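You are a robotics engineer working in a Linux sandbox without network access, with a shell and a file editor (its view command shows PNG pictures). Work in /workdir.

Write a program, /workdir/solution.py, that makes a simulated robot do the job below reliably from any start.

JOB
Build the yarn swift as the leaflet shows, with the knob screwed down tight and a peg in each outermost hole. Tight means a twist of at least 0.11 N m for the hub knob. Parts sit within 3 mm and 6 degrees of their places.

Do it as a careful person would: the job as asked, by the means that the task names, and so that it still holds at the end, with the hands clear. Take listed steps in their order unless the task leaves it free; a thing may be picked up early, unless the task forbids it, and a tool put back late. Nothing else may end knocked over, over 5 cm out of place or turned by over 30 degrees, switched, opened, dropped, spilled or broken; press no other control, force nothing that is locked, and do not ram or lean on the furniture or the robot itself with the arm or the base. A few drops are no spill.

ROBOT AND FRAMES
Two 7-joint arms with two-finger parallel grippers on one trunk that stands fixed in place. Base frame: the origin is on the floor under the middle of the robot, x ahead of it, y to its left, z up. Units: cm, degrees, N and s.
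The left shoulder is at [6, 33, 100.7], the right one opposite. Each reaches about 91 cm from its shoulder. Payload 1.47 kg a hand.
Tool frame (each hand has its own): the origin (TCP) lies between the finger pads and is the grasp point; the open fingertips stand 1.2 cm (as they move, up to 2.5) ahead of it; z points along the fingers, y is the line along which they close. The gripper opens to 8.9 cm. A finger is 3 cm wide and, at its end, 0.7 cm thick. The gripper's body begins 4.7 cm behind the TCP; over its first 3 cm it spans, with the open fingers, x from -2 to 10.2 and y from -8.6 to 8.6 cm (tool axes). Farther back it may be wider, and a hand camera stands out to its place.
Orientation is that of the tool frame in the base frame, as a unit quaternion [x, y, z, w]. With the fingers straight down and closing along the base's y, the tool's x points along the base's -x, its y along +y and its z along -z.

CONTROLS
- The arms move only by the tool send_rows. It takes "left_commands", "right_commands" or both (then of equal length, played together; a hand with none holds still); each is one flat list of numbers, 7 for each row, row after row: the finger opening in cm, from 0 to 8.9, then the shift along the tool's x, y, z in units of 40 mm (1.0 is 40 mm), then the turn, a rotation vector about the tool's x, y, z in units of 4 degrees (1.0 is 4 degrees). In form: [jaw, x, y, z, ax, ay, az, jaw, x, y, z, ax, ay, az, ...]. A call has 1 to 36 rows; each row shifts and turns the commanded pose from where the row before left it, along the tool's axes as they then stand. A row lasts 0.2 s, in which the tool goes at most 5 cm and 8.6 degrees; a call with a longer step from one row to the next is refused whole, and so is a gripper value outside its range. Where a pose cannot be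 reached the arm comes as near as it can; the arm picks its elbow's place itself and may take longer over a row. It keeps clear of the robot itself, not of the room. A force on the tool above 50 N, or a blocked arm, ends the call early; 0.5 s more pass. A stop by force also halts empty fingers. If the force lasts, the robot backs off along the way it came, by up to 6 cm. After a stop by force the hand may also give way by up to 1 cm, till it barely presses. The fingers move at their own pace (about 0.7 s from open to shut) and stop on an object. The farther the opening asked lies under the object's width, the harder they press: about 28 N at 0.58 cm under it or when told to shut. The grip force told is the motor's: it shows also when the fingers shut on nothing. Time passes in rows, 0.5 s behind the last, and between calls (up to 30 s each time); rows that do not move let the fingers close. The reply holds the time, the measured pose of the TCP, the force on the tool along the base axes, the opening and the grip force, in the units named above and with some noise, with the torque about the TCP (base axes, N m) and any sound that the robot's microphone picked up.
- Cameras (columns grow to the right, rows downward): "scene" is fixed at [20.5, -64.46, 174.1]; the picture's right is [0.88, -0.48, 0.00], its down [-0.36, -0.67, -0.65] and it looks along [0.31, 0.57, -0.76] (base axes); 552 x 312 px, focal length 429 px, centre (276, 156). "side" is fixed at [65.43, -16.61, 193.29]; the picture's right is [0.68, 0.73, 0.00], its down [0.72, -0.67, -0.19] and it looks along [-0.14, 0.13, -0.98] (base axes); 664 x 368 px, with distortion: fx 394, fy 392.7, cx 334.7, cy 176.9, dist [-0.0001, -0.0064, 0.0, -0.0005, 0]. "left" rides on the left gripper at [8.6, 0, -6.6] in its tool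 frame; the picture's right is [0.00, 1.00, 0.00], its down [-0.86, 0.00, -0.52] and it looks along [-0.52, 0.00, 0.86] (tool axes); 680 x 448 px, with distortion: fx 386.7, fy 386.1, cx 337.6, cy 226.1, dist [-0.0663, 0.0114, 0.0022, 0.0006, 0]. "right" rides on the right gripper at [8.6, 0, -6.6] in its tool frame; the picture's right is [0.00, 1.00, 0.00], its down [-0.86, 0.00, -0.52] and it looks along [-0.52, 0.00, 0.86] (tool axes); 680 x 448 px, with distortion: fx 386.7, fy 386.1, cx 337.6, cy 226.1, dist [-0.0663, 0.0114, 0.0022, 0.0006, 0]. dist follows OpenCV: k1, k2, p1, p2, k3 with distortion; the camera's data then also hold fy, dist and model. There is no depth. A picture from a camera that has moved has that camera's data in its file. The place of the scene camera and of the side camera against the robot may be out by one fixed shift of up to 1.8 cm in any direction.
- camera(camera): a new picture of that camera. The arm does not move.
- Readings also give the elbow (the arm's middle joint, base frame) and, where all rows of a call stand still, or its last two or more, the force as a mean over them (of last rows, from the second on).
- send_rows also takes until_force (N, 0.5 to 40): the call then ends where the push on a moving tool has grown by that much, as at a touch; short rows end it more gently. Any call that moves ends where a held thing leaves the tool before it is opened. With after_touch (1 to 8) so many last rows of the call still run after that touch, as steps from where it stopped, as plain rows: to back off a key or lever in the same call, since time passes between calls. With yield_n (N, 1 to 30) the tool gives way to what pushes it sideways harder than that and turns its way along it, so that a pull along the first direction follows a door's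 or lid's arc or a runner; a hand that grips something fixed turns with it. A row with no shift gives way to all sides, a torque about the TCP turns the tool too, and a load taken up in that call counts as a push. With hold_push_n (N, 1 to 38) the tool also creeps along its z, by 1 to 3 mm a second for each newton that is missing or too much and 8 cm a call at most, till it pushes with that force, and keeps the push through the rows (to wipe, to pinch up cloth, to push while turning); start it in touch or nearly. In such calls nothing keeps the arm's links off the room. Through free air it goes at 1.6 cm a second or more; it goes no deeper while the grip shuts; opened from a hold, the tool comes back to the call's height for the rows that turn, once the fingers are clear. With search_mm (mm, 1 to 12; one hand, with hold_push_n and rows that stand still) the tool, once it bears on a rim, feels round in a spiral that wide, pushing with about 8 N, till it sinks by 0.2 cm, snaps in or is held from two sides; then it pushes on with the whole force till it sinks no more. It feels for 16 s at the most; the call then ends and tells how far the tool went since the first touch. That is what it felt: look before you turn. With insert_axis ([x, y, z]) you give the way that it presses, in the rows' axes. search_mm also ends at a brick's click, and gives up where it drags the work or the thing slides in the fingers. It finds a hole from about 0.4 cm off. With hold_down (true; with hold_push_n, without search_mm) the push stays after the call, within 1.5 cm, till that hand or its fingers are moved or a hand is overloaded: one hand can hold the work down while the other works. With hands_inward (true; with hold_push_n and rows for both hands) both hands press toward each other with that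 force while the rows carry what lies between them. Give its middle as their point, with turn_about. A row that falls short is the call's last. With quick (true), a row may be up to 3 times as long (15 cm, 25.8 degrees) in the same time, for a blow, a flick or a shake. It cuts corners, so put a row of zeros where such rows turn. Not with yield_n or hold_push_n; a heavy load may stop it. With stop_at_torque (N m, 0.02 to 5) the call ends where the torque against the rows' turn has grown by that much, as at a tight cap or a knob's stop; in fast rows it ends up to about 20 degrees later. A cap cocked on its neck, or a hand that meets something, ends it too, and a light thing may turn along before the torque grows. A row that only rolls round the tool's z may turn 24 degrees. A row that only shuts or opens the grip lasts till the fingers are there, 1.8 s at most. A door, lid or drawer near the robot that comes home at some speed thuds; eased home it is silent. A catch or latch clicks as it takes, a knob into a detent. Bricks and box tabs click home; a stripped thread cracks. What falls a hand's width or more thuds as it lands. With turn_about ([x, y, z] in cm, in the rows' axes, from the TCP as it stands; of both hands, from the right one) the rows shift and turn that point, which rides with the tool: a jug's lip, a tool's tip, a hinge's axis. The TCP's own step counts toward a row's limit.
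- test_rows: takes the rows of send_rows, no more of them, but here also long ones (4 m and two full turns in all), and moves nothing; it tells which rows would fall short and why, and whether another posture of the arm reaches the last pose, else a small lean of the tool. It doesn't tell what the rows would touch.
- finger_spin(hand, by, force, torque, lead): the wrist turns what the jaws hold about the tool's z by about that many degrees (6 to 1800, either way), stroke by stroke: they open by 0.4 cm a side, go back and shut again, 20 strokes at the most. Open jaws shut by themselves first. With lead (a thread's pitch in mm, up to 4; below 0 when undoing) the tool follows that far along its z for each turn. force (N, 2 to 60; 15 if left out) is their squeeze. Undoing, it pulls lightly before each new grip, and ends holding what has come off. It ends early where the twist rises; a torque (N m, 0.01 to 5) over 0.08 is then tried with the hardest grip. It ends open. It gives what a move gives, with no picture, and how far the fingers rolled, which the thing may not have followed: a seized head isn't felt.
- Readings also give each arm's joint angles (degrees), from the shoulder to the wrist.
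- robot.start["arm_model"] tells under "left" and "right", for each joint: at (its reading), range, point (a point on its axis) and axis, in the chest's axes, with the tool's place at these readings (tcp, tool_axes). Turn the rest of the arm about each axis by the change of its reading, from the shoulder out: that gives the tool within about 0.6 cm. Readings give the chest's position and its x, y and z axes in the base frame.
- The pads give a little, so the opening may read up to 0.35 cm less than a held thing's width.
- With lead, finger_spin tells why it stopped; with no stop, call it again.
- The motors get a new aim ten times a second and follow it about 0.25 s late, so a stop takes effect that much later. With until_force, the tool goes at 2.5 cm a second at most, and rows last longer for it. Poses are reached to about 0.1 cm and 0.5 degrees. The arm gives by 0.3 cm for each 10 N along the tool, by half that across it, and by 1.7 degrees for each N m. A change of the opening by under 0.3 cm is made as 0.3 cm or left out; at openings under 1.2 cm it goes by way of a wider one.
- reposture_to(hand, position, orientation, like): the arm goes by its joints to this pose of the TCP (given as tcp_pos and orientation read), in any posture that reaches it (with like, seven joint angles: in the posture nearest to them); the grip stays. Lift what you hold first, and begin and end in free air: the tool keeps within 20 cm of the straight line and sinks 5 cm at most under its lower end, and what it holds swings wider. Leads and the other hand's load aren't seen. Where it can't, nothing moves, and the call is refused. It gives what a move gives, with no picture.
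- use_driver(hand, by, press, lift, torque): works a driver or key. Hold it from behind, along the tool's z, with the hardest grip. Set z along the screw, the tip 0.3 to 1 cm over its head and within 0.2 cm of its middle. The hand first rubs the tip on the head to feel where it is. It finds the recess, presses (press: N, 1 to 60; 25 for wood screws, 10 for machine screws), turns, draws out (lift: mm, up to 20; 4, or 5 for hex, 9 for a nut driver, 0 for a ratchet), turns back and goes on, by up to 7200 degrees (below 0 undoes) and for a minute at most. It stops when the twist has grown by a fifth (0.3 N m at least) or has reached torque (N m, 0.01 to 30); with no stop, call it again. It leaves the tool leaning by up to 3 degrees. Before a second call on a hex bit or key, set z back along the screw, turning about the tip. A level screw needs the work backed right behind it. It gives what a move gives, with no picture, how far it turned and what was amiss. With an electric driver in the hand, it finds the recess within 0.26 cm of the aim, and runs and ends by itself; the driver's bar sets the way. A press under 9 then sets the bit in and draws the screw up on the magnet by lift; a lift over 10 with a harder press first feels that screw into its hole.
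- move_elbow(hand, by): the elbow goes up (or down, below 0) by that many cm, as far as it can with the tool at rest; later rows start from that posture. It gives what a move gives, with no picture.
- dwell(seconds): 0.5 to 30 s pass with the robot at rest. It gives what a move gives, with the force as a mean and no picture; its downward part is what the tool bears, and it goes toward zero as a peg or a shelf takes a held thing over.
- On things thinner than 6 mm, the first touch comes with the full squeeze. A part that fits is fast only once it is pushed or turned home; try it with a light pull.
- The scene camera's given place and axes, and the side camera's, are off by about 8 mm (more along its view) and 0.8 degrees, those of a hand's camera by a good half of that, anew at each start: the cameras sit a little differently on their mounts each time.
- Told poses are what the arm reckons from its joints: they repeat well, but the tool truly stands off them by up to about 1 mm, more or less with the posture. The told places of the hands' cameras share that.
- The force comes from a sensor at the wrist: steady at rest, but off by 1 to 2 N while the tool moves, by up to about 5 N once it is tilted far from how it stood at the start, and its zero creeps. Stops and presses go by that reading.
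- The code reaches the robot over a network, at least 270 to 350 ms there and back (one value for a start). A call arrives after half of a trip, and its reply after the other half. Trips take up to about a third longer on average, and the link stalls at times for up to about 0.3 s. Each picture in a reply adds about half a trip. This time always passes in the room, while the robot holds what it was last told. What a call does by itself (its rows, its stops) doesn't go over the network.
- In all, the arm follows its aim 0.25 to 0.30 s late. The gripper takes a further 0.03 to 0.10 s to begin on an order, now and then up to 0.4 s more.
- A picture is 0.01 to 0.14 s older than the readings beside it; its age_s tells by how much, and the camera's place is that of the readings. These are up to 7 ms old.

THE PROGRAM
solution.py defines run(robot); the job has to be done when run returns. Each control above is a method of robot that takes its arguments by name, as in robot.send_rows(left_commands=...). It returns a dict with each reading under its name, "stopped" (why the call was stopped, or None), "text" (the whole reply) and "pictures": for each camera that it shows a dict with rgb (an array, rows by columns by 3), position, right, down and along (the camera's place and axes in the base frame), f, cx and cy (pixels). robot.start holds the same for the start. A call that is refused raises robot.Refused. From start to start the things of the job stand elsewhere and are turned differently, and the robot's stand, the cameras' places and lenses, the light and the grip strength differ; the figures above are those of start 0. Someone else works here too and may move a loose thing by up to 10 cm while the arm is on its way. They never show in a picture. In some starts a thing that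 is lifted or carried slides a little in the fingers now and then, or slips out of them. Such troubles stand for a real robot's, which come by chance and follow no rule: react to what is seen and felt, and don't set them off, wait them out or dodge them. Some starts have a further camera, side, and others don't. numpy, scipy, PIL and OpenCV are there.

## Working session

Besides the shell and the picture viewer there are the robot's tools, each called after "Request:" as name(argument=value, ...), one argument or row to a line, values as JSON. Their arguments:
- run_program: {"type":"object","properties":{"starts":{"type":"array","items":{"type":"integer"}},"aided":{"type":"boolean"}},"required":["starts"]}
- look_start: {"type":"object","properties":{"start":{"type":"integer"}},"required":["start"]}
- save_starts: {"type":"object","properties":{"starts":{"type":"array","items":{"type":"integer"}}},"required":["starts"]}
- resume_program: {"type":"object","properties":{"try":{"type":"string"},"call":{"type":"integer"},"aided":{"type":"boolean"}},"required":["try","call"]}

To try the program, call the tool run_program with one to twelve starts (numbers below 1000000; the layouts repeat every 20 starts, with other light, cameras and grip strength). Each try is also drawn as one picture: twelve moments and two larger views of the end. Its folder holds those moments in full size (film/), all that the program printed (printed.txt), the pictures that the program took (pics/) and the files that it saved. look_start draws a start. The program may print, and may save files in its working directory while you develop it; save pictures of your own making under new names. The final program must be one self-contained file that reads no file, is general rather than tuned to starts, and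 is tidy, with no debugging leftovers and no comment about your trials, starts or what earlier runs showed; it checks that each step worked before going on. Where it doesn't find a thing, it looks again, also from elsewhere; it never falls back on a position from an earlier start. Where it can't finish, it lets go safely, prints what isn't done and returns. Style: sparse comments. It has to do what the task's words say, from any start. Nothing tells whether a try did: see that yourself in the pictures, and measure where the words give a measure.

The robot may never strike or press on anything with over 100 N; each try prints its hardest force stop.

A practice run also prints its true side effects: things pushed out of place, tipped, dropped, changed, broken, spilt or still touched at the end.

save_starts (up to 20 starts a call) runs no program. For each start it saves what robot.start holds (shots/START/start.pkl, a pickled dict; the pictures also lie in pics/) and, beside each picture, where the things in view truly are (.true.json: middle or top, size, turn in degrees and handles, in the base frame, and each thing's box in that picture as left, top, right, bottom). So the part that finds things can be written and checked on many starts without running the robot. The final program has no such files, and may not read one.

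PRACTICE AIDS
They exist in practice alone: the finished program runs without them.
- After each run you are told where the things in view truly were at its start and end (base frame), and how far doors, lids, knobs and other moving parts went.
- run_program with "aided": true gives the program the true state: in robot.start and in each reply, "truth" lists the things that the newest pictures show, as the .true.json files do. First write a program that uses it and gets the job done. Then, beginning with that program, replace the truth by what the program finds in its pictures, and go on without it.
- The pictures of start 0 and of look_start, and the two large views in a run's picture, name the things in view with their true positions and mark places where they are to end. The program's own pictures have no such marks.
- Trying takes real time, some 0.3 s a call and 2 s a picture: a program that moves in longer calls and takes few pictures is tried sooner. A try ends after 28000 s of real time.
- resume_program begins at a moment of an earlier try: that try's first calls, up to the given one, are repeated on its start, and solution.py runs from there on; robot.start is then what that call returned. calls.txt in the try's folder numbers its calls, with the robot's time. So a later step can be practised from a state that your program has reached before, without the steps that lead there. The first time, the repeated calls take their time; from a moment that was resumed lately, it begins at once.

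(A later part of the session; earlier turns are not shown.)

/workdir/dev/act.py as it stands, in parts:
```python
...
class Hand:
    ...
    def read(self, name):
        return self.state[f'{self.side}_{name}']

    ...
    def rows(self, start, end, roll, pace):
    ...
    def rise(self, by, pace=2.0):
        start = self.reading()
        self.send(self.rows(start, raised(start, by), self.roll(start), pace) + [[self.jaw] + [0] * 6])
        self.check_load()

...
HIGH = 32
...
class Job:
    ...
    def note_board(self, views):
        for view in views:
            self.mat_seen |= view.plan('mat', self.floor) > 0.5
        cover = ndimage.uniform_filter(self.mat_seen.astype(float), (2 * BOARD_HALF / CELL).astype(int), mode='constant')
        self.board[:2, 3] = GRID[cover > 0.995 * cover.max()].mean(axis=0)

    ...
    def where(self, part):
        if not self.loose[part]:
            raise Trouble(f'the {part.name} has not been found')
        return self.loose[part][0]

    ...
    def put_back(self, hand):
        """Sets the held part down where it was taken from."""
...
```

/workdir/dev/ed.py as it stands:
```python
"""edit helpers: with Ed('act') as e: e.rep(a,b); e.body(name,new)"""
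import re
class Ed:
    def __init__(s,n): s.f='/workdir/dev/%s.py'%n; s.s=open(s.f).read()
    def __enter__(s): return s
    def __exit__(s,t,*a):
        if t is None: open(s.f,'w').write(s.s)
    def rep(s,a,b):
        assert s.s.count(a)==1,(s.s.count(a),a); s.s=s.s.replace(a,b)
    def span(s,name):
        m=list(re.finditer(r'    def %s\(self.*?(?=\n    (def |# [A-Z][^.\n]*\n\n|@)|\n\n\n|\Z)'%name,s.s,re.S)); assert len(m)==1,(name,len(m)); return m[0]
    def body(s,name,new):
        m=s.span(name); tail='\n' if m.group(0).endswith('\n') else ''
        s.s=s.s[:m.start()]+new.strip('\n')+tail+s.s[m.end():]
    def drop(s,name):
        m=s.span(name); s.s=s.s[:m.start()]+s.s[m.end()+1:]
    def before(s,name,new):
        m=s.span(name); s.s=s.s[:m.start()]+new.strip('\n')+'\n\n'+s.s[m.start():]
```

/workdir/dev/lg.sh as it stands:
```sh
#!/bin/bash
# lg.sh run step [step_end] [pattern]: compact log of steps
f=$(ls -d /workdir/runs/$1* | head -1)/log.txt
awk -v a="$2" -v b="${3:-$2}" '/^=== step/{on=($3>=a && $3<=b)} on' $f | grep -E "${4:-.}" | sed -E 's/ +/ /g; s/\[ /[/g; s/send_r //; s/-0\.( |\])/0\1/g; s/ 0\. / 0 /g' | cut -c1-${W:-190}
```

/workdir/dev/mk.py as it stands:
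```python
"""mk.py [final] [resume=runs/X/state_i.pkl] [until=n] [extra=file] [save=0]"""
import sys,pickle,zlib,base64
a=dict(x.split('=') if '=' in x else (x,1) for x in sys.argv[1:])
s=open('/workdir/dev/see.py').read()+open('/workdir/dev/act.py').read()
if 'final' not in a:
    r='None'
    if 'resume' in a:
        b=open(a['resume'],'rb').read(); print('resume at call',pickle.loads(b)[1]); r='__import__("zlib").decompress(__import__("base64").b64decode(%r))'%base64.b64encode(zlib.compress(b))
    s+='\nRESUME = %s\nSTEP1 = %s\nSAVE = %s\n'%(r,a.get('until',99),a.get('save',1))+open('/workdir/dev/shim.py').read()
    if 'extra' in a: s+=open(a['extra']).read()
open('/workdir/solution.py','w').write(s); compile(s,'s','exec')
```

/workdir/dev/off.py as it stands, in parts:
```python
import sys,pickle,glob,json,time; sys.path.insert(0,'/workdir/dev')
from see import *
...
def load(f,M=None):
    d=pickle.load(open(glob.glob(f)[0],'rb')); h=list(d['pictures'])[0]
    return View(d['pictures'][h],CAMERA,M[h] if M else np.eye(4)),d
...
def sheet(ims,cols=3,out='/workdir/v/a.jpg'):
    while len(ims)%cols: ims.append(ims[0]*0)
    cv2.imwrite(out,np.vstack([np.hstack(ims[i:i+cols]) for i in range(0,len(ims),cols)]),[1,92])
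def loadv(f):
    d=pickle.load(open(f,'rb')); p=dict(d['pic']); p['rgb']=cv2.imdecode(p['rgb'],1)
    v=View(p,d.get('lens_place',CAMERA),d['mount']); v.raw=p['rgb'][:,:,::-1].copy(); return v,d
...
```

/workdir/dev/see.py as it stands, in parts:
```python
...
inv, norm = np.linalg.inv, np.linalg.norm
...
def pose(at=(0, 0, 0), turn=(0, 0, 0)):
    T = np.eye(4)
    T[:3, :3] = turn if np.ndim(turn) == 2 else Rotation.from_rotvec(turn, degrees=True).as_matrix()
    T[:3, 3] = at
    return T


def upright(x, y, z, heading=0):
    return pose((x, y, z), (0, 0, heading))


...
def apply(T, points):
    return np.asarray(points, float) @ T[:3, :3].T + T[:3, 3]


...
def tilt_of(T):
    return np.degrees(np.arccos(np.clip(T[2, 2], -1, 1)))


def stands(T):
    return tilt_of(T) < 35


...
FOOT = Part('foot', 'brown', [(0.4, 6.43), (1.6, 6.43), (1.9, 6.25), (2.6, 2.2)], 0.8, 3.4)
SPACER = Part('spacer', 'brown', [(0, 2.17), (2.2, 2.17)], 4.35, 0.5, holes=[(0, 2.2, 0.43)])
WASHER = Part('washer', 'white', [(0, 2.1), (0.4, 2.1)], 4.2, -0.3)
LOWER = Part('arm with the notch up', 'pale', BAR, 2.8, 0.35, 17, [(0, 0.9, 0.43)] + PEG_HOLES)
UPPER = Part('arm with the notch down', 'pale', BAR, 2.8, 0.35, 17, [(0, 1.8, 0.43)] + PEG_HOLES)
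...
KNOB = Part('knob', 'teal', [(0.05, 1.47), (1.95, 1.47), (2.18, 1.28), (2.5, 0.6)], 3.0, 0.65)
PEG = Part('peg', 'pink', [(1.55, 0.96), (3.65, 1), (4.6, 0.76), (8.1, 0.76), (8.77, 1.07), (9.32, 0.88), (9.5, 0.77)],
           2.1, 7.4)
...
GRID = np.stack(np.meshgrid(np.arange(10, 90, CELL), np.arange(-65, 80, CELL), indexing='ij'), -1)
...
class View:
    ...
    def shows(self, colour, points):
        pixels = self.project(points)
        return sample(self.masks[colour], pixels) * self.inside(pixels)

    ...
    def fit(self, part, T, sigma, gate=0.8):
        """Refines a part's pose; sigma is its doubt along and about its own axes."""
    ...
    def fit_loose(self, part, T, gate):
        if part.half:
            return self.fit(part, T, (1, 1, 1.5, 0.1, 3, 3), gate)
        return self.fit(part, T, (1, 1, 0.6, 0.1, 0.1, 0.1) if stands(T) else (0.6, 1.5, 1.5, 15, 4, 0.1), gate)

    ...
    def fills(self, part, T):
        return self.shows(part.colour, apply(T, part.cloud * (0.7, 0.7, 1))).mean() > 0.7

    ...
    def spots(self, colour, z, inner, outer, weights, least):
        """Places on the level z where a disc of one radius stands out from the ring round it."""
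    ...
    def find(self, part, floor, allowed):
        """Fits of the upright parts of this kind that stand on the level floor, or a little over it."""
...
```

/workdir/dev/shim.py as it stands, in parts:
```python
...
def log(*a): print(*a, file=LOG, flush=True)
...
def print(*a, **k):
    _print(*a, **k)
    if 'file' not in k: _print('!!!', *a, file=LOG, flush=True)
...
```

```bash
cd /workdir && python3 - <<'EOF'
import sys; sys.path.insert(0,'dev')
from ed import Ed
with Ed('act') as e:
    e.rep('''                hand.rise(5)
                self.put_back(hand)
''','''                self.put_back(hand)
''')
    e.rep("hand.rise(max(0.5, self.floor + HIGH + 3 - hand.pose()[2, 3]), pace=4)","hand.rise(max(6, self.floor + HIGH + 3 - hand.pose()[2, 3]), pace=4)")
EOF
cat > dev/prog.py <<'EOF'
"""offline access to the whole program"""
import sys; sys.path.insert(0,'/workdir/dev')
from off import *
import see
exec(open('/workdir/dev/act.py').read(), see.__dict__)
globals().update({k:v for k,v in see.__dict__.items() if not k.startswith('__')})
def fakejob():
    j=Job.__new__(Job); j.board=upright(48,7,75); j.mat_seen=np.zeros(GRID.shape[:2],bool)
    j.loose={p:[] for p in (FOOT,SPACER,WASHER,LOWER,UPPER,KNOB,PEG)}; j.built=set(); j.hub=None; j.cross=0; j.pegged=set(); j.tight=False; j.troubles=0
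    return j
def views_of(run,where):
    out=[]
    for f in sorted(glob.glob(run+'/v_*.pkl')):
        if pickle.load(open(f,'rb'))['where']==where: out.append(f)
    return out
KEY={'foot':'foot','spacer':'spacer','washer':'washer','knob':'knob','peg':'peg'}
def nearest(part,T,truth):
    c=[t for t in truth if KEY.get(part.name,'swift arm') in t['name']]
    m=apply(T,(0,0,part.height/2))
    return min(c,key=lambda t:norm(np.array(t['centre'][:2])-m[:2])) if c else None
EOF
cat > /tmp/t20.py <<'EOF'
import sys; sys.path.insert(0,'/workdir/dev')
from prog import *
for run in sorted(glob.glob('/workdir/runs/01[678]_*')):
    fs=views_of(run,'survey')[:4]
    if len(fs)<4: print(run,'no views'); continue
    L=[loadv(f) for f in fs]; views=[v for v,d in L]; truth=sum([d['truth'] for v,d in L],[])
    j=fakejob(); t=time.time(); j.note_board(views); s=''
    for p in j.loose:
        P=j.find(p,4 if p is PEG else 1,views)
        e=[norm(np.array(nearest(p,T,truth)['centre'][:2])-T[:2,3]) for T in P]
        s+=f' {p.name[-4:]} {len(P)} {max(e,default=9):.1f} z{max([T[2,3]-75.3 for T in P],key=abs,default=9):.1f} t{max([tilt_of(T) for T in P],default=0):.0f} |'
    print(run[-7:],s,'%.0fs'%(time.time()-t))
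EOF
python /tmp/t20.py
```

```text
_start0  foot 1 0.5 z-0.5 t0 | acer 1 1.2 z0.3 t0 | sher 1 1.4 z0.7 t0 | h up 1 1.4 z0.1 t1 | down 1 0.6 z-0.3 t0 | knob 1 1.5 z-0.6 t0 | peg 4 1.1 z0.4 t0 | 5s
_start1  foot 1 0.3 z0.1 t0 | acer 1 0.0 z-0.6 t0 | sher 1 0.2 z-0.1 t0 | h up 1 0.3 z0.4 t0 | down 1 0.3 z0.3 t0 | knob 1 0.2 z-0.6 t0 | peg 4 0.2 z-0.6 t0 | 5s
_start3  foot 1 0.2 z0.5 t0 | acer 1 0.2 z0.7 t0 | sher 1 0.3 z0.5 t0 | h up 1 0.1 z0.7 t0 | down 1 0.4 z0.6 t1 | knob 1 0.3 z0.1 t0 | peg 4 0.5 z0.5 t0 | 5s
_start4  foot 1 0.4 z-1.4 t0 | acer 1 0.6 z-0.3 t0 | sher 1 0.3 z-0.0 t0 | h up 1 0.6 z-1.4 t0 | down 1 0.6 z-1.6 t0 | knob 1 0.5 z-1.0 t0 | peg 4 0.3 z-0.6 t0 | 5s
_start5  foot 0 9.0 z9.0 t0 | acer 1 0.2 z-0.2 t0 | sher 1 0.1 z0.4 t0 | h up 1 0.3 z-1.6 t0 | down 1 0.3 z-1.7 t0 | knob 1 0.1 z-0.5 t0 | peg 4 0.1 z-0.2 t0 | 6s
_start6  foot 1 0.3 z-0.7 t0 | acer 1 0.2 z-0.3 t0 | sher 1 0.5 z0.0 t0 | h up 1 0.3 z0.2 t0 | down 1 0.3 z0.1 t0 | knob 1 0.7 z-0.9 t0 | peg 4 0.3 z-0.4 t0 | 6s
_start7  foot 1 0.6 z-1.1 t0 | acer 1 0.5 z-0.1 t0 | sher 1 0.6 z0.2 t0 | h up 1 0.4 z-0.8 t0 | down 1 0.7 z-0.6 t0 | knob 1 0.6 z-0.8 t0 | peg 4 0.6 z-0.6 t0 | 5s
_start8  foot 1 0.4 z0.8 t0 | acer 1 0.9 z0.5 t0 | sher 1 0.8 z0.8 t0 | h up 1 0.4 z0.6 t0 | down 1 0.5 z0.8 t0 | knob 1 0.7 z-0.7 t0 | peg 4 1.1 z-0.4 t0 | 4s
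_start9  foot 1 0.1 z-0.8 t0 | acer 1 0.8 z0.1 t0 | sher 1 0.1 z0.1 t0 | h up 1 0.2 z-0.4 t0 | down 1 0.2 z-0.4 t0 | knob 1 0.7 z-0.7 t0 | peg 4 0.5 z-0.2 t0 | 5s
start10  foot 1 0.5 z-1.2 t0 | acer 1 0.5 z0.3 t0 | sher 1 0.4 z0.5 t0 | h up 1 0.4 z-1.2 t0 | down 1 0.4 z-1.2 t0 | knob 1 0.3 z-0.8 t0 | peg 4 0.5 z-0.6 t0 | 6s
start11  foot 1 0.1 z-0.9 t0 | acer 1 0.3 z-0.7 t0 | sher 1 0.6 z-0.4 t0 | h up 1 0.1 z-0.7 t1 | down 1 0.2 z-0.6 t0 | knob 1 0.6 z-0.9 t0 | peg 4 0.7 z-0.3 t0 | 5s
start12  foot 1 0.6 z-0.7 t0 | acer 1 1.0 z-0.1 t0 | sher 1 0.5 z0.1 t0 | h up 1 0.2 z-0.1 t0 | down 1 0.6 z-0.7 t0 | knob 1 0.5 z-0.1 t0 | peg 4 0.5 z-0.2 t0 | 5s
start13  foot 1 0.2 z0.4 t0 | acer 1 0.3 z0.5 t0 | sher 1 0.3 z0.6 t0 | h up 1 0.1 z0.2 t0 | down 1 0.1 z0.4 t0 | knob 1 0.7 z-0.3 t0 | peg 4 0.5 z0.4 t0 | 6s
start14  foot 1 0.3 z0.1 t0 | acer 1 0.3 z0.1 t0 | sher 1 0.7 z0.2 t0 | h up 1 0.2 z0.2 t0 | down 1 0.3 z0.2 t0 | knob 1 0.4 z-0.7 t0 | peg 4 0.8 z-0.2 t0 | 5s
start15  foot 1 0.8 z-0.8 t0 | acer 1 1.0 z0.8 t0 | sher 1 0.6 z0.3 t0 | h up 1 0.8 z-0.8 t0 | down 1 0.9 z0.3 t0 | knob 1 0.6 z-1.0 t0 | peg 4 0.9 z-0.3 t0 | 5s
start16  foot 1 0.8 z0.3 t0 | acer 1 0.6 z-0.1 t0 | sher 1 0.5 z0.2 t0 | h up 1 0.5 z-0.7 t1 | down 1 0.6 z0.6 t0 | knob 1 0.9 z-0.1 t0 | peg 4 0.8 z-0.5 t0 | 11s
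start17  foot 1 0.3 z-0.2 t0 | acer 1 0.3 z-0.3 t0 | sher 1 0.6 z-0.0 t0 | h up 1 0.4 z0.1 t0 | down 1 0.2 z-0.1 t0 | knob 1 0.3 z-0.5 t0 | peg 4 0.3 z-0.4 t0 | 5s
start18  foot 1 0.1 z0.7 t0 | acer 1 0.2 z0.6 t0 | sher 1 0.8 z0.3 t0 | h up 1 0.2 z0.7 t0 | down 1 0.3 z0.6 t0 | knob 1 1.2 z-0.2 t0 | peg 4 0.8 z0.5 t0 | 5s
```

```bash
cd /workdir && cat > /tmp/t21.py <<'EOF'
import sys; sys.path.insert(0,'/workdir/dev')
from prog import *
L=[loadv(f) for f in views_of('/workdir/runs/016_start5','survey')[:4]]
print([ (t['centre'],) for t in L[0][1]['truth']+L[2][1]['truth'] if 'foot' in t['name']])
for v,d in L:
    seeds=v.spots('brown',76.6,6.33,7.33,(1,-.7),.3)
    for xy in seeds[:3]:
        f=v.fit_loose(FOOT,upright(*xy,75),.8); print(xy,f.pose[:3,3],round(f.support,2),v.shows('brown',apply(f.pose,FOOT.cloud*(.7,.7,1))).mean().round(2))
    print(v.spots('brown',76.6,6.33,7.33,(1,-.7),.45))
sheet([cv2.resize(v.raw,None,fx=.6,fy=.6) for v,d in L],2)
EOF
python /tmp/t21.py
```

```text
[([29.6, 10.3, 79.5],), ([29.6, 10.3, 79.5],)]
[43.  70.6] [43.  70.6 75. ] 0.0 1.0
[30.6 11.2] [30.16 11.29 74.84] 0.26 0.54
[28.  17.8] [28.32 17.57 74.98] 0.02 0.48
[[43.  70.6]]
[30.6 10.6] [29.73 10.56 73.7 ] 0.49 0.99
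[28.  -7.2] [28.14 -7.18 74.98] 0.02 0.52
[[30.6 10.6]]
[29.8 10. ] [29.41 10.17 74.82] 0.35 0.97
[[29.8 10. ]]
[29.8 10.4] [29.46 10.13 75.  ] 0.41 0.84
[24.6 -0.2] [25.34 -0.51 74.82] 0.05 0.48
[[29.8 10.4]]
```

View /workdir/v/a.jpg

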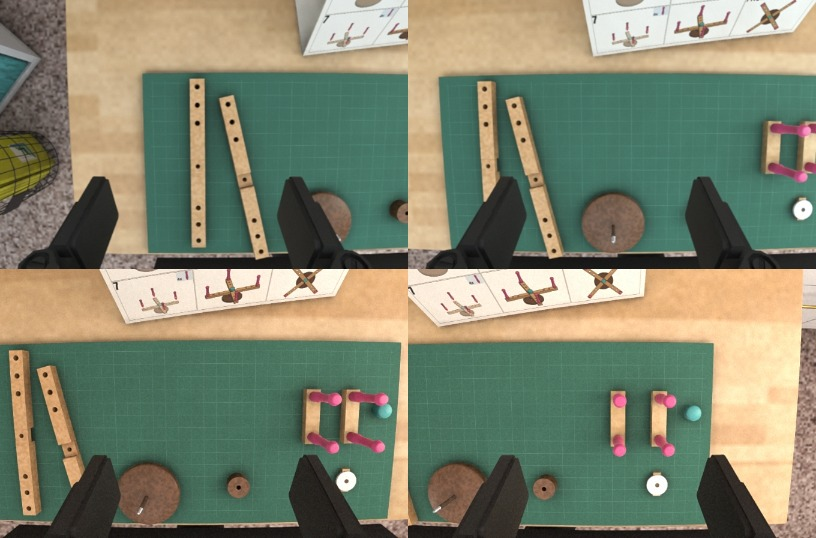

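```bash
cd /workdir && python3 - <<'EOF'
import sys; sys.path.insert(0,'dev')
from ed import Ed
with Ed('see') as e:
    e.rep("        return [fit for fit in fits if fit.support > 0.5 and abs(fit.pose[2, 3] - floor) < 2 and self.fills(part, fit.pose)]",
"""        return [fit for fit in fits
                if (fit.support > 0.5 or fit.score > 100) and abs(fit.pose[2, 3] - floor) < 2.5 and self.fills(part, fit.pose)]""")
EOF
python dev/mk.py
```

```text
(no output)
```

Request:
run_program(
  starts=[17,10,19],
  aided=true,
)

```text
start 17: the program ran to its end; ended at 808 s after 323 calls; force stops 0; side effects: none; picture: runs/019_start17/film.png
truly, at the start (base frame, cm): swift foot middle [49.0, -7.0, 79.5], turned 159.0 degrees; hub spacer middle [56.0, -42.0, 76.4], turned 65.0 degrees; slip washer middle [37.2, -33.3, 76.3], turned 90.0 degrees; swift arm middle [45.5, 22.6, 76.2], turned 167.0 degrees; swift arm middle [47.0, 32.7, 76.2], turned -180.0 degrees; skein peg middle [46.7, -25.3, 80.1], turned 90.0 degrees; skein peg middle [54.7, -25.3, 80.1], turned 90.0 degrees; skein peg middle [46.7, -33.3, 80.1], turned 90.0 degrees; skein peg middle [54.7, -33.3, 80.1], turned 90.0 degrees; hub knob middle [62.5, -12.3, 76.5], turned 63.0 degrees; swift project board middle [46.6, -0.3, 75.4], turned -90.0 degrees; yarn swift leaflet middle [79.0, -4.1, 87.3], turned -90.0 degrees
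truly, at the end (base frame, cm): swift foot middle [39.8, -4.2, 79.5], turned 158.0 degrees; hub spacer middle [39.8, -4.2, 79.0], turned 111.0 degrees; slip washer middle [39.8, -4.2, 80.3], turned -177.0 degrees; swift arm middle [39.9, -4.1, 81.4], turned 162.0 degrees; swift arm middle [39.8, -4.1, 81.4], turned 74.0 degrees; skein peg middle [54.6, -8.8, 85.5], turned 148.0 degrees; skein peg middle [44.3, 10.7, 85.5], turned 103.0 degrees; skein peg middle [25.1, 0.6, 85.5], turned -168.0 degrees; skein peg middle [35.4, -19.0, 85.5], turned 50.0 degrees; hub knob middle [39.8, -4.2, 83.7], turned 59.0 degrees
Trying to stand the foot: the foot moved while it was measured
The yarn swift is built.
calls 323 clock 808 real 1217

start 10: the program ran to its end; ended at 783 s after 305 calls; force stops 0; side effects: none; picture: runs/019_start10/film.png
truly, at the start (base frame, cm): swift foot middle [48.1, 8.3, 79.5], turned 137.0 degrees; hub spacer middle [61.5, -0.9, 76.4], turned -156.0 degrees; slip washer middle [47.3, -22.3, 76.3], turned 90.0 degrees; swift arm middle [56.3, 28.2, 76.2], turned -164.0 degrees; swift arm middle [56.7, 43.8, 76.2], turned -180.0 degrees; skein peg middle [56.7, -14.2, 80.1], turned 90.0 degrees; skein peg middle [64.7, -14.1, 80.1], turned 90.0 degrees; skein peg middle [56.8, -22.2, 80.1], turned 90.0 degrees; skein peg middle [64.8, -22.1, 80.1], turned 90.0 degrees; hub knob middle [59.7, -28.4, 76.5], turned -92.0 degrees; swift project board middle [56.5, 10.8, 75.4], turned -90.0 degrees
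truly, at the end (base frame, cm): swift foot middle [48.1, 0.6, 79.5], turned 136.0 degrees; hub spacer middle [48.1, 0.5, 79.0], turned -136.0 degrees; slip washer middle [48.1, 0.6, 80.3], turned 49.0 degrees; swift arm middle [48.1, 0.6, 81.4], turned 104.0 degrees; swift arm middle [48.1, 0.6, 81.4], turned 13.0 degrees; skein peg middle [33.0, -3.0, 85.5], turned -45.0 degrees; skein peg middle [51.9, -14.5, 85.5], turned 48.0 degrees; skein peg middle [63.2, 4.1, 85.5], turned 47.0 degrees; skein peg middle [44.4, 15.6, 85.5], turned 68.0 degrees; hub knob middle [48.1, 0.6, 83.7], turned -53.0 degrees
Trying to put on the arm with the notch up: the arm with the notch up is not where it was
The yarn swift is built.
calls 305 clock 782 real 1250

start 19: the program ran to its end; ended at 754 s after 288 calls; force stops 0; side effects: none; picture: runs/019_start19/film.png
truly, at the start (base frame, cm): swift foot middle [48.7, 11.3, 79.5], turned -34.0 degrees; hub spacer middle [59.7, -32.5, 76.4], turned 4.0 degrees; slip washer middle [41.8, -25.7, 76.3], turned 91.0 degrees; swift arm middle [52.5, 28.3, 76.2], turned -16.0 degrees; swift arm middle [50.8, 40.4, 76.2], turned -179.0 degrees; skein peg middle [51.2, -17.6, 80.1], turned 91.0 degrees; skein peg middle [59.2, -17.5, 80.1], turned 91.0 degrees; skein peg middle [51.3, -25.6, 80.1], turned 91.0 degrees; skein peg middle [59.3, -25.5, 80.1], turned 91.0 degrees; hub knob middle [34.2, -9.8, 76.5], turned -161.0 degrees; swift project board middle [50.8, 7.4, 75.4], turned -89.0 degrees
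truly, at the end (base frame, cm): swift foot middle [49.0, 6.5, 79.5], turned -47.0 degrees; hub spacer middle [49.1, 6.5, 79.0], turned 45.0 degrees; slip washer middle [49.1, 6.5, 80.3], turned 53.0 degrees; swift arm middle [49.0, 6.5, 81.4], turned -129.0 degrees; swift arm middle [49.0, 6.5, 81.4], turned -38.0 degrees; skein peg middle [36.8, 16.0, 85.5], turned -71.0 degrees; skein peg middle [39.3, -5.6, 85.5], turned 15.0 degrees; skein peg middle [58.7, 18.6, 85.5], turned 16.0 degrees; skein peg middle [61.3, -3.0, 85.5], turned 109.0 degrees; hub knob middle [49.0, 6.5, 83.7], turned -143.0 degrees
The yarn swift is built.
calls 288 clock 754 real 1141
```

```bash
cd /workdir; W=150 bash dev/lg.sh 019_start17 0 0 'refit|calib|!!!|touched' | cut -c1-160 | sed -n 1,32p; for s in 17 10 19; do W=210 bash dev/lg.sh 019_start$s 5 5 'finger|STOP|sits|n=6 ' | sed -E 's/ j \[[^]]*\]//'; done
```

```text
 refit foot [49.13 -7.29 75.33] hd 0.0 tilt 0.0 d [0.18 -0.01 0.25] [0 0.01 0 ] sc 554 su 0.85 h 0 true [49.0, -7.0] z 75.3 yaw 159.0 tilt 0
 refit foot [49.12 -7.31 75.33] hd -0.0 tilt 0.0 d [-0.01 -0.02 0 ] [0 0.01 0 ] sc 547 su 0.85 h 0 true [49.0, -7.0] z 75.3 yaw 159.0 tilt 0
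 refit foot [49.15 -7.32 75.3 ] hd -0.0 tilt 0.0 d [0.03 -0.02 -0.02] [0. 0 0] sc 562 su 0.75 h 0 true [49.0, -7.0] z 75.3 yaw 159.0 tilt 0
 touched floor [49.15 -7.32 75.35] hd 15.0 tilt 0.0
#32 look r in calibrate [46.01 -2.99 89.41] hd 157.0 tilt 0.2
 refit foot [45.83 -2.81 75.26] hd 20.0 tilt 0.0 d [-0.09 0.23 -0.08] [0 0 0] sc 581 su 0.87 h 0 true [45.9, -2.9] z 75.3 yaw 164.0 tilt 0
#34 look r in calibrate [45.83 -2.75 97.25] hd 96.9 tilt 0.3
 refit foot [45.99 -2.91 75.3 ] hd 20.0 tilt 0.0 d [0.12 -0.14 0.03] [0. 0 0] sc 422 su 0.83 h 0 true [45.9, -2.9] z 75.3 yaw 164.0 tilt 0
#36 look r in calibrate [45.85 -10.51 89.6 ] hd 36.8 tilt 17.8
 refit foot [37.29 -4.44 75.41] hd 20.0 tilt 0.0 d [-8.7 1.54 0.11] [-0.01 0 0. ] sc 444 su 0.74 h 0 true [37.1, -4.2] z 75.3 yaw 162.0 tilt 0
#38 look r in calibrate [37.44 3.12 89.65] hd 37.0 tilt 18.2
 refit foot [37.18 -4.47 75.24] hd 20.0 tilt 0.0 d [-0.11 0 -0.17] [0.03 -0.03 0 ] sc 468 su 0.78 h 0 true [37.1, -4.2] z 75.3 yaw 162.0 tilt 0
#40 look r in calibrate [37.11 -4.49 97.16] hd -23.1 tilt 0.1
 refit foot [37.02 -4.59 75.33] hd 20.0 tilt 0.0 d [-0.2 -0.06 0.09] [0 0 0.] sc 446 su 0.87 h 0 true [37.1, -4.2] z 75.3 yaw 162.0 tilt 0
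#42 look r in calibrate [36.98 -4.65 89.29] hd -83.2 tilt 0.2
 refit foot [36.82 -4.49 75.28] hd 20.0 tilt 0.0 d [-0.15 0.16 -0.05] [0 0 0.] sc 591 su 0.89 h 0 true [37.1, -4.2] z 75.3 yaw 162.0 tilt 0
 refit foot [36.84 -4.5 75.27] hd 20.0 tilt 0.0 d [0.01 -0.01 -0.01] [-0.02 0 0. ] sc 579 su 0.77 h 0 true [37.1, -4.2] z 75.3 yaw 162.0 tilt 0
 touched floor [36.84 -4.5 75.29] hd -83.1 tilt 0.0
 calib [-0.76 0.07 0.11 -0.13 2. 1.05 36.81 -4.61] std 0.310
 calib [-0.92 -0.07 0.39 -0.53 2.07 1.6 36.76 -4.5 ] std 0.415
!!! Trying to stand the foot: the foot moved while it was measured
 refit foot [37.2 -4.51 75.3 ] hd -0.0 tilt 0.0 d [0.3 0.01 0.24] [0. 0.01 0 ] sc 571 su 0.86 h 0 true [37.1, -4.2] z 75.3 yaw 162.0 tilt 0
 refit foot [37.23 -4.55 75.31] hd -0.0 tilt 0.0 d [0.03 -0.04 0.01] [0. 0.01 0 ] sc 550 su 0.86 h 0 true [37.1, -4.2] z 75.3 yaw 162.0 tilt 0
 refit foot [37.26 -4.53 75.3 ] hd -0.0 tilt 0.0 d [0.03 0.02 -0.01] [0.01 0 0. ] sc 562 su 0.75 h 0 true [37.1, -4.2] z 75.3 yaw 162.0 tilt 0
 touched floor [37.26 -4.53 75.33] hd 25.0 tilt 0.0
#76 look r in calibrate [39.97 -3.94 89.22] hd 160.6 tilt 0.1
 refit foot [39.89 -3.81 75.27] hd 25.0 tilt 0.0 d [-0.02 0.22 -0.06] [0 0 0.] sc 586 su 0.88 h 0 true [40.0, -3.9] z 75.3 yaw 162.0 tilt 0
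#78 look r in calibrate [39.84 -3.77 97.33] hd 100.3 tilt 0.0
 refit foot [40.07 -3.91 75.27] hd 25.0 tilt 0.0 d [0.13 -0.17 0 ] [0 0 0] sc 406 su 0.80 h 0 true [40.0, -3.9] z 75.3 yaw 162.0 tilt 0
#80 look r in calibrate [40.48 -11.57 89.59] hd 40.7 tilt 17.8
 refit foot [40.14 -4.08 75.36] hd 25.0 tilt 0.0 d [-0.01 -0.18 0.08] [0. 0.01 0 ] sc 595 su 0.90 h 0 true [40.0, -3.9] z 75.3 yaw 162.0 tilt 0
#82 look r in calibrate [39.81 3.47 89.6 ] hd 40.5 tilt 17.9
 #207 441s r n=9 [39.77, -4.1, 86.22] F [-1.7, 0.2, -0.4] open 2.95 STOP stopped in row 9 (right hand): FORCE; the com
 #208 493s finger r n=0 [39.78, -4.07, 86.08] F [-0.2, 0.1, -0.4] open 4.44 {'fingers rolled': 900.0, 'strokes': 6} 
 #213 561s finger r n=0 [39.79, -4.13, 85.32] F [0.0, 0.1, 0.1] open 4.4 {'fingers rolled': 900.0, 'strokes': 6} 
 #219 606s finger r n=0 [39.76, -4.11, 85.38] F [-0.1, 0.3, 0.1] open 4.4 {'fingers rolled': 348.0, 'strokes': 4} STOP the twist at the wrist rose to the torque asked for
 sits knob [39.77 -4.32 82.52] hd -0.0 tilt 0.6 d [0.02 0.01 0.03] [-0.28 0.5 0 ] sc 121 su 0.56 h 0 true [39.8, -4.2] z 82.5 yaw 59.0 tilt 0
 #165 374s r n=8 [48.01, 0.62, 86.32] F [-1.1, 0.3, -0.4] open 2.96 STOP stopped in row 8 (right hand): FORCE; the com
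 #166 436s finger r n=0 [48.07, 0.6, 86.16] F [-0.8, 0.2, -0.4] open 4.45 {'fingers rolled': 900.0, 'strokes': 6} 
 #171 504s finger r n=0 [48.12, 0.58, 85.33] F [-0.8, 0.0, -0.5] open 4.45 {'fingers rolled': 900.0, 'strokes': 6} 
 #177 549s finger r n=0 [48.17, 0.57, 85.58] F [-0.8, -0.2, -0.2] open 4.4 {'fingers rolled': 337.0, 'strokes': 4} STOP the twist at the wrist rose to the torque asked for
 sits knob [48.13 0.7 82.51] hd -0.0 tilt 0.7 d [0 -0.03 -0.05] [-0.49 0.47 0 ] sc 112 su 0.52 h 0 true [48.1, 0.6] z 82.5 yaw -53.0 tilt 0
 #164 354s l n=8 [49.12, 6.55, 86.68] F [-0.4, 0.8, 0.8] open 2.94 STOP stopped in row 7 (left hand): FORCE; the comm
 #165 357s l n=6 [49.13, 6.6, 86.16] F [0.4, 0.9, 0.8] open 2.94 STOP stopped in row 6 (left hand): it sank and bears again, or is held from two sides; the commanded pose is n
 #166 420s finger l n=0 [49.14, 6.49, 85.9] F [-0.5, 0.9, 0.8] open 4.48 {'fingers rolled': 900.0, 'strokes': 7} 
 #171 490s finger l n=0 [49.12, 6.57, 85.26] F [-0.4, 0.6, 0.7] open 4.48 {'fingers rolled': 900.0, 'strokes': 7} 
 #177 535s finger l n=0 [49.08, 6.55, 85.39] F [-0.6, 0.6, 0.5] open 4.51 {'fingers rolled': 342.0, 'strokes': 5} STOP the twist at the wrist rose to the torque asked for
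 sits knob [49.1 6.55 82.54] hd -0.0 tilt 0.2 d [-0.03 0.01 -0.03] [-0.17 0.12 0 ] sc 115 su 0.51 h 0 true [49.1, 6.5] z 82.4 yaw -143.0 tilt 0
```

```bash
cd /workdir && cat >> dev/shim.py <<'EOF'
# forced drops: DROPS = [(part name, share of the first long carry)], each used once
DROPS = []
_send = Hand.send
def send(self, rows, **stops):
    st = [x.name for x in traceback.extract_stack()[-6:-1]]
    if self.part and DROPS and DROPS[0][0] in self.part.name and 'travel' in st and ('fit_peg' == st[-3] or 'put_on_post' == st[-3]):
        i = int(len(rows) * DROPS.pop(0)[1]); log('    FORCED DROP at row', i, 'of', len(rows))
        _send(self, rows[:i] + [[6.5] + r[1:] for r in rows[i:i + 3]], **stops)
        _send(self, [[6.5] + [0] * 6] * 3); _send(self, [[0] * 7])
        return True
    return _send(self, rows, **stops)
Hand.send = send
EOF
echo "DROPS[:] = [('peg', 0.4)]" > /tmp/x.py; python dev/mk.py resume=runs/019_start19/state_9.pkl extra=/tmp/x.py
```

```text
resume at call 258
```

Request:
resume_program(
  try="019_start19",
  call=258,
  aided=true,
)

```text
start 19: the program ran to its end; ended at 936 s after 115 calls; force stops 0; side effects: none; picture: runs/020_start19/film.png
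truly, at the start (base frame, cm): swift foot middle [48.7, 11.3, 79.5], turned -34.0 degrees; hub spacer middle [59.7, -32.5, 76.4], turned 4.0 degrees; slip washer middle [41.8, -25.7, 76.3], turned 91.0 degrees; swift arm middle [52.5, 28.3, 76.2], turned -16.0 degrees; swift arm middle [50.8, 40.4, 76.2], turned -179.0 degrees; skein peg middle [51.2, -17.6, 80.1], turned 91.0 degrees; skein peg middle [59.2, -17.5, 80.1], turned 91.0 degrees; skein peg middle [51.3, -25.6, 80.1], turned 91.0 degrees; skein peg middle [59.3, -25.5, 80.1], turned 91.0 degrees; hub knob middle [34.2, -9.8, 76.5], turned -161.0 degrees; swift project board middle [50.8, 7.4, 75.4], turned -89.0 degrees
truly, at the end (base frame, cm): swift foot middle [49.1, 6.5, 79.5], turned -47.0 degrees; hub spacer middle [49.1, 6.5, 79.0], turned 45.0 degrees; slip washer middle [49.0, 6.6, 80.3], turned 53.0 degrees; swift arm middle [49.0, 6.5, 81.4], turned -124.0 degrees; swift arm middle [49.0, 6.5, 81.4], turned -36.0 degrees; skein peg middle [36.4, 15.5, 85.5], turned -84.0 degrees; skein peg middle [40.3, -6.3, 85.5], turned 18.0 degrees; skein peg middle [57.7, 19.3, 85.5], turned 31.0 degrees; skein peg middle [61.6, -2.6, 85.5], turned -74.0 degrees; hub knob middle [49.1, 6.5, 83.7], turned -143.0 degrees
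Trying to put in peg 4: the peg slipped out of the fingers
Trying to put in peg 4: the peg is not where it was
The yarn swift is built.
calls 373 clock 936 real 275
```

```bash
cd /workdir && ls runs | tail -3 && W=175 bash dev/lg.sh 020_start19 9 9 '!!!|FORCED|any_way|refit|SWING|repost|overview hub|    peg|STOP' | sed -E 's/ j \[([^]]*)\]/ j[\1]/' | head -50
```

```text
019_start17
019_start19
020_start19
 SWING -75
 overview hub [49.12 6.6 75.34] hd 0.0 tilt 0.0 cross -35.9 {1, 2, 3}
 refit peg [59.33 -25.45 75.5 ] hd 0.0 tilt 0.0 d [-0.05 -0.48 0.4 ] [-0.01 -0.05 0 ] sc 205 su 0.77 h 0 true [59.3, -25.5] z 75.4 yaw 91.0 tilt 0
 refit peg [59.31 -25.46 75.47] hd -0.0 tilt 0.0 d [-0.02 -0.01 0 ] [-0.01 -0.04 0 ] sc 205 su 0.77 h 0 true [59.3, -25.5] z 75.4 yaw 91.0 tilt 0
 refit peg [59.4 -25.39 75.59] hd -0.0 tilt 0.0 d [0.09 0.08 0.12] [0.01 0 0 ] sc 242 su 0.93 h 0 true [59.3, -25.5] z 75.4 yaw 91.0 tilt 0
 refit peg [59.33 -25.43 75.47] hd -0.0 tilt 0.0 d [-0.07 -0.05 0 ] [0.02 -0.03 0 ] sc 232 su 0.90 h 0 true [59.3, -25.5] z 75.4 yaw 91.0 tilt 0
 FORCED DROP at row 4 of 12
!!! SOUND ['heard: thud']
!!! Trying to put in peg 4: the peg slipped out of the fingers
 #282 739s repost r n=0 [37.95, -66.02, 107.41] F [0.0, -0.1, -0.7] open 1.22 j[-44, -4, -2, 104, 0, 80, -26] 
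 overview hub [49.09 6.52 75.33] hd 0.0 tilt 0.0 cross -125.9 {0, 2, 3}
 overview hub [49.08 6.51 75.36] hd 0.0 tilt 0.0 cross -215.9 {0, 1, 3}
 any_way peg seed [66.4 -15.4] [67.08 -21.95 76.4 ] hd 95.0 tilt 88.4 axis [-0.18 0.98 -0.03] sc 111 su 0.64 true [66.3, -17.0] z 75.1 yaw 10.0 tilt 89
 any_way peg seed [66. -16.6] [67. -22.22 75.95] hd 95.0 tilt 89.4 axis [-0.17 0.98 -0.01] sc 155 su 0.93 true [66.3, -17.0] z 75.1 yaw 10.0 tilt 89
 any_way peg seed [66.2 -16.4] [67.17 -22.04 75.14] hd -85.1 tilt 87.0 axis [-0.17 0.98 0.05] sc 133 su 0.86 true [66.3, -17.0] z 75.1 yaw 10.0 tilt 89
 peg ['[67. -22.22 75.95] hd 95.0 tilt 89.4']
 refit peg [67.02 -21.74 76.08] hd -78.7 tilt 87.9 d [0.14 0.11 0.47] [-0.28 2.72 0 ] sc 298 su 0.86 h 0 true [66.3, -17.0] z 75.1 yaw 10.0 tilt 89
 refit peg [67.03 -21.71 76.02] hd -78.9 tilt 87.7 d [-0.06 0.02 0.03] [-0.02 0.22 0 ] sc 314 su 0.88 h 0 true [66.3, -17.0] z 75.1 yaw 10.0 tilt 89
 #305 791s repost r n=0 [37.69, -1.94, 107.33] F [2.4, -3.6, -2.1] open 1.95 j[61, -32, -36, 154, 103, 47, 42] 
 refit peg [38.31 -0.12 105.06] hd -100.0 tilt 0.5 d [0.16 0.32 0.59] [-0.01 -0.01 0 ] sc 79 su 0.29 h 0 true [38.0, 0.1] z 104.2 yaw -18.0 tilt 5
!!! Trying to put in peg 4: the peg is not where it was
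 #311 803s repost l n=0 [37.87, 66.17, 107.35] F [-0.6, 0.5, 0.1] open 5.06 j[-46, -4, 0, 104, 0, 80, -26] 
 #313 808s repost r n=0 [66.65, -19.19, 107.34] F [0.0, 0.4, -0.4] open 1.95 j[15, 34, -3, 52, 2, 94, 92] 
 #315 816s r n=19 [66.63, -19.24, 78.31] F [-0.3, 0.1, -0.1] open 1.95 j[15, 42, -3, 88, 3, 50, 91] STOP stopped in row 19 (right hand): FORCE; the co
 #319 826s repost r n=0 [38.0, -65.97, 107.34] F [-0.5, 0.0, -0.3] open 3.84 j[-36, -4, -10, 104, -1, 80, -25] 
 overview hub [49.14 6.57 75.33] hd 0.0 tilt 0.0 cross -305.9 {0, 1, 2}
 overview hub [49.13 6.58 75.34] hd 0.0 tilt 0.0 cross -395.9 {1, 2, 3}
 any_way peg seed [66. -16.6] [67.28 -22.1 75.94] hd -70.2 tilt 89.8 axis [-0.17 0.99 0 ] sc 161 su 0.95 true [66.2, -17.1] z 75.0 yaw 10.0 tilt 89
 any_way peg seed [66. -16.6] [67.13 -22.04 75.97] hd -70.1 tilt 89.3 axis [-0.17 0.99 0.01] sc 149 su 0.92 true [66.2, -17.1] z 75.0 yaw 10.0 tilt 89
 any_way peg seed [66.2 -16.4] [67.03 -21.99 76.38] hd -85.0 tilt 88.7 axis [-0.17 0.98 0.02] sc 140 su 0.84 true [66.2, -17.1] z 75.0 yaw 10.0 tilt 89
 peg ['[67.28 -22.1 75.94] hd -70.2 tilt 89.8']
 refit peg [67.07 -21.87 76.19] hd -79.0 tilt 88.4 d [0.26 -0.17 0.27] [0.51 1.43 0 ] sc 301 su 0.86 h 0 true [66.2, -17.1] z 75.0 yaw 10.0 tilt 89
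 refit peg [67.02 -22.01 76.54] hd -65.9 tilt 89.9 d [0.35 -0.07 -0.12] [-0.35 -1.5 0 ] sc 299 su 0.84 h 0 true [66.2, -17.1] z 75.0 yaw 10.0 tilt 89
 #341 878s repost r n=0 [37.71, -1.69, 107.35] F [2.1, -4.0, -1.8] open 1.95 j[61, -31, -36, 154, 106, 50, 39] 
 refit peg [38.14 0.28 104.5 ] hd -100.0 tilt 0.2 d [-0.26 0.04 0.14] [-0.02 0 0 ] sc 157 su 0.59 h 0 true [38.1, 0.2] z 104.4 yaw -18.0 tilt 1
 refit peg [38.12 0.29 104.52] hd -100.0 tilt 0.2 d [-0.01 -0.02 0.01] [-0.01 0 0. ] sc 152 su 0.57 h 0 true [38.1, 0.2] z 104.4 yaw -18.0 tilt 1
 #353 901s repost r n=0 [38.01, -66.07, 107.4] F [-0.2, 0.6, -0.1] open 4.45 j[-43, -4, -3, 103, 0, 80, -26] 
 overview hub [49.11 6.6 75.33] hd 0.0 tilt 0.0 cross -126.0 {0, 1, 2, 3}
 #373 936s repost l n=0 [38.17, 65.89, 107.45] F [-0.1, 0.3, -0.2] open 8.9 j[-47, -4, 1, 103, 0, 80, -25] 
!!! The yarn swift is built.
!!! calls 373 clock 936 real 275
```

View /workdir/runs/020_start19/film.png

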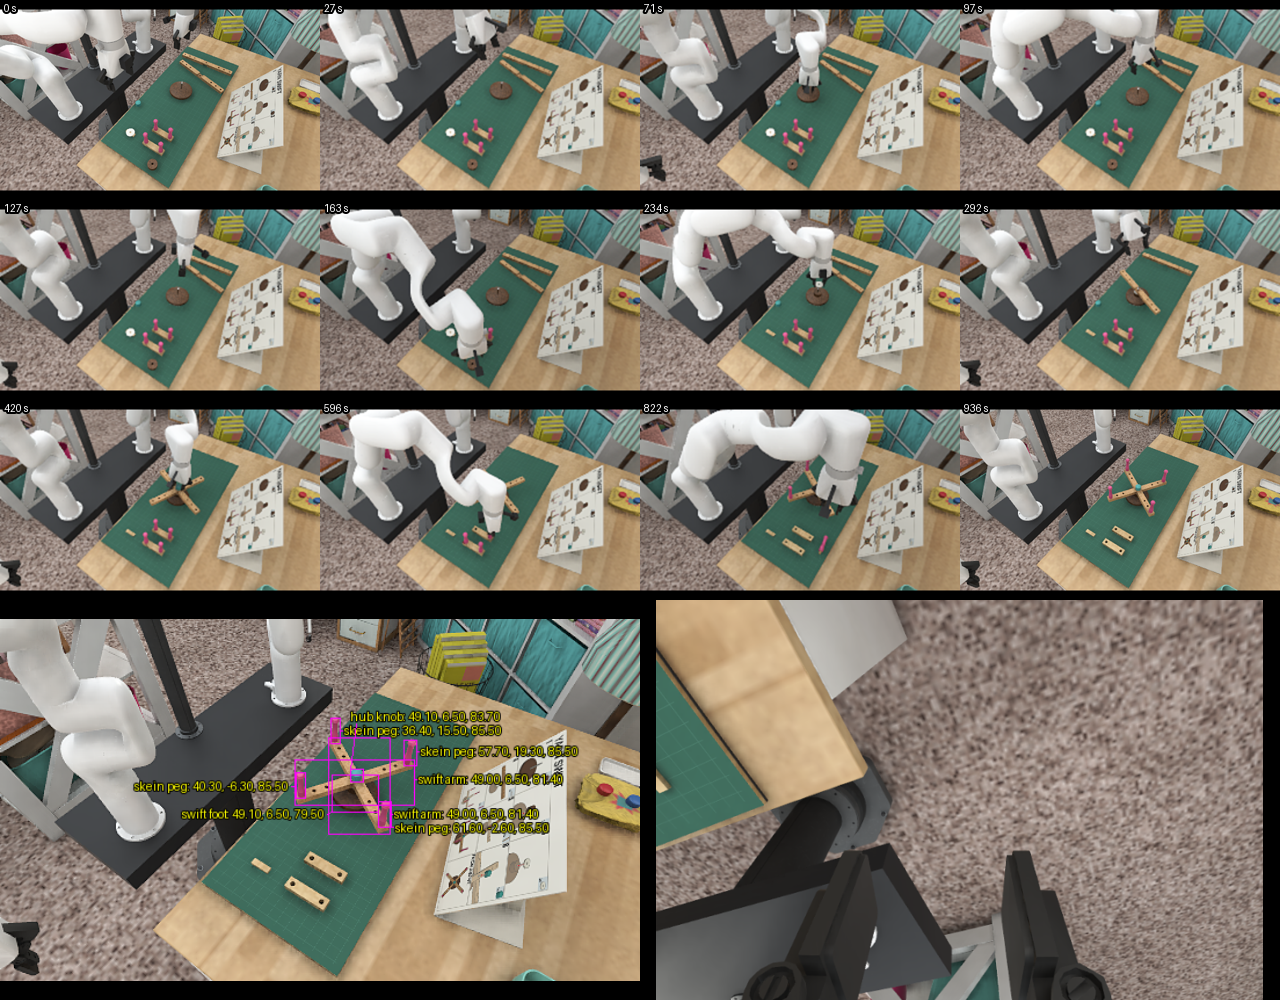

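```bash
cd /workdir && python3 - <<'EOF'
import sys; sys.path.insert(0,'dev')
from ed import Ed
with Ed('see') as e:
    e.body('fit_loose','''
    def fit_loose(self, part, T, gate, lean=0.1):
        if part.half:
            return self.fit(part, T, (1, 1, 1.5, 0.1, 3, 3), gate)
        return self.fit(part, T, (1, 1, 0.6, lean, lean, 0.1) if stands(T) else (0.6, 1.5, 1.5, 15, 4, 0.1), gate)
''')
with Ed('act') as e:
    e.rep("fit = view.fit_loose(part, self.where(part), gate)","fit = view.fit_loose(part, self.where(part), gate, 4 if self.holds(part) else 0.1)")
    e.rep('''    # What stands where
''','''    def holds(self, part):
        return any(hand.part is part for hand in self.hands)

    # What stands where
''')
EOF
cat > /tmp/x.py <<'EOF'
import random
_run = run
def run(robot):
    r = random.Random(int(sum(robot.start['left_tcp_pos']) * 100))
    DROPS[:] = [(n, r.uniform(.25, .75)) for n in ('spacer', 'washer', 'notch up', 'notch down', 'knob', 'peg', 'peg')]
    _run(robot)
EOF
python dev/mk.py extra=/tmp/x.py
```

```text
(no output)
```

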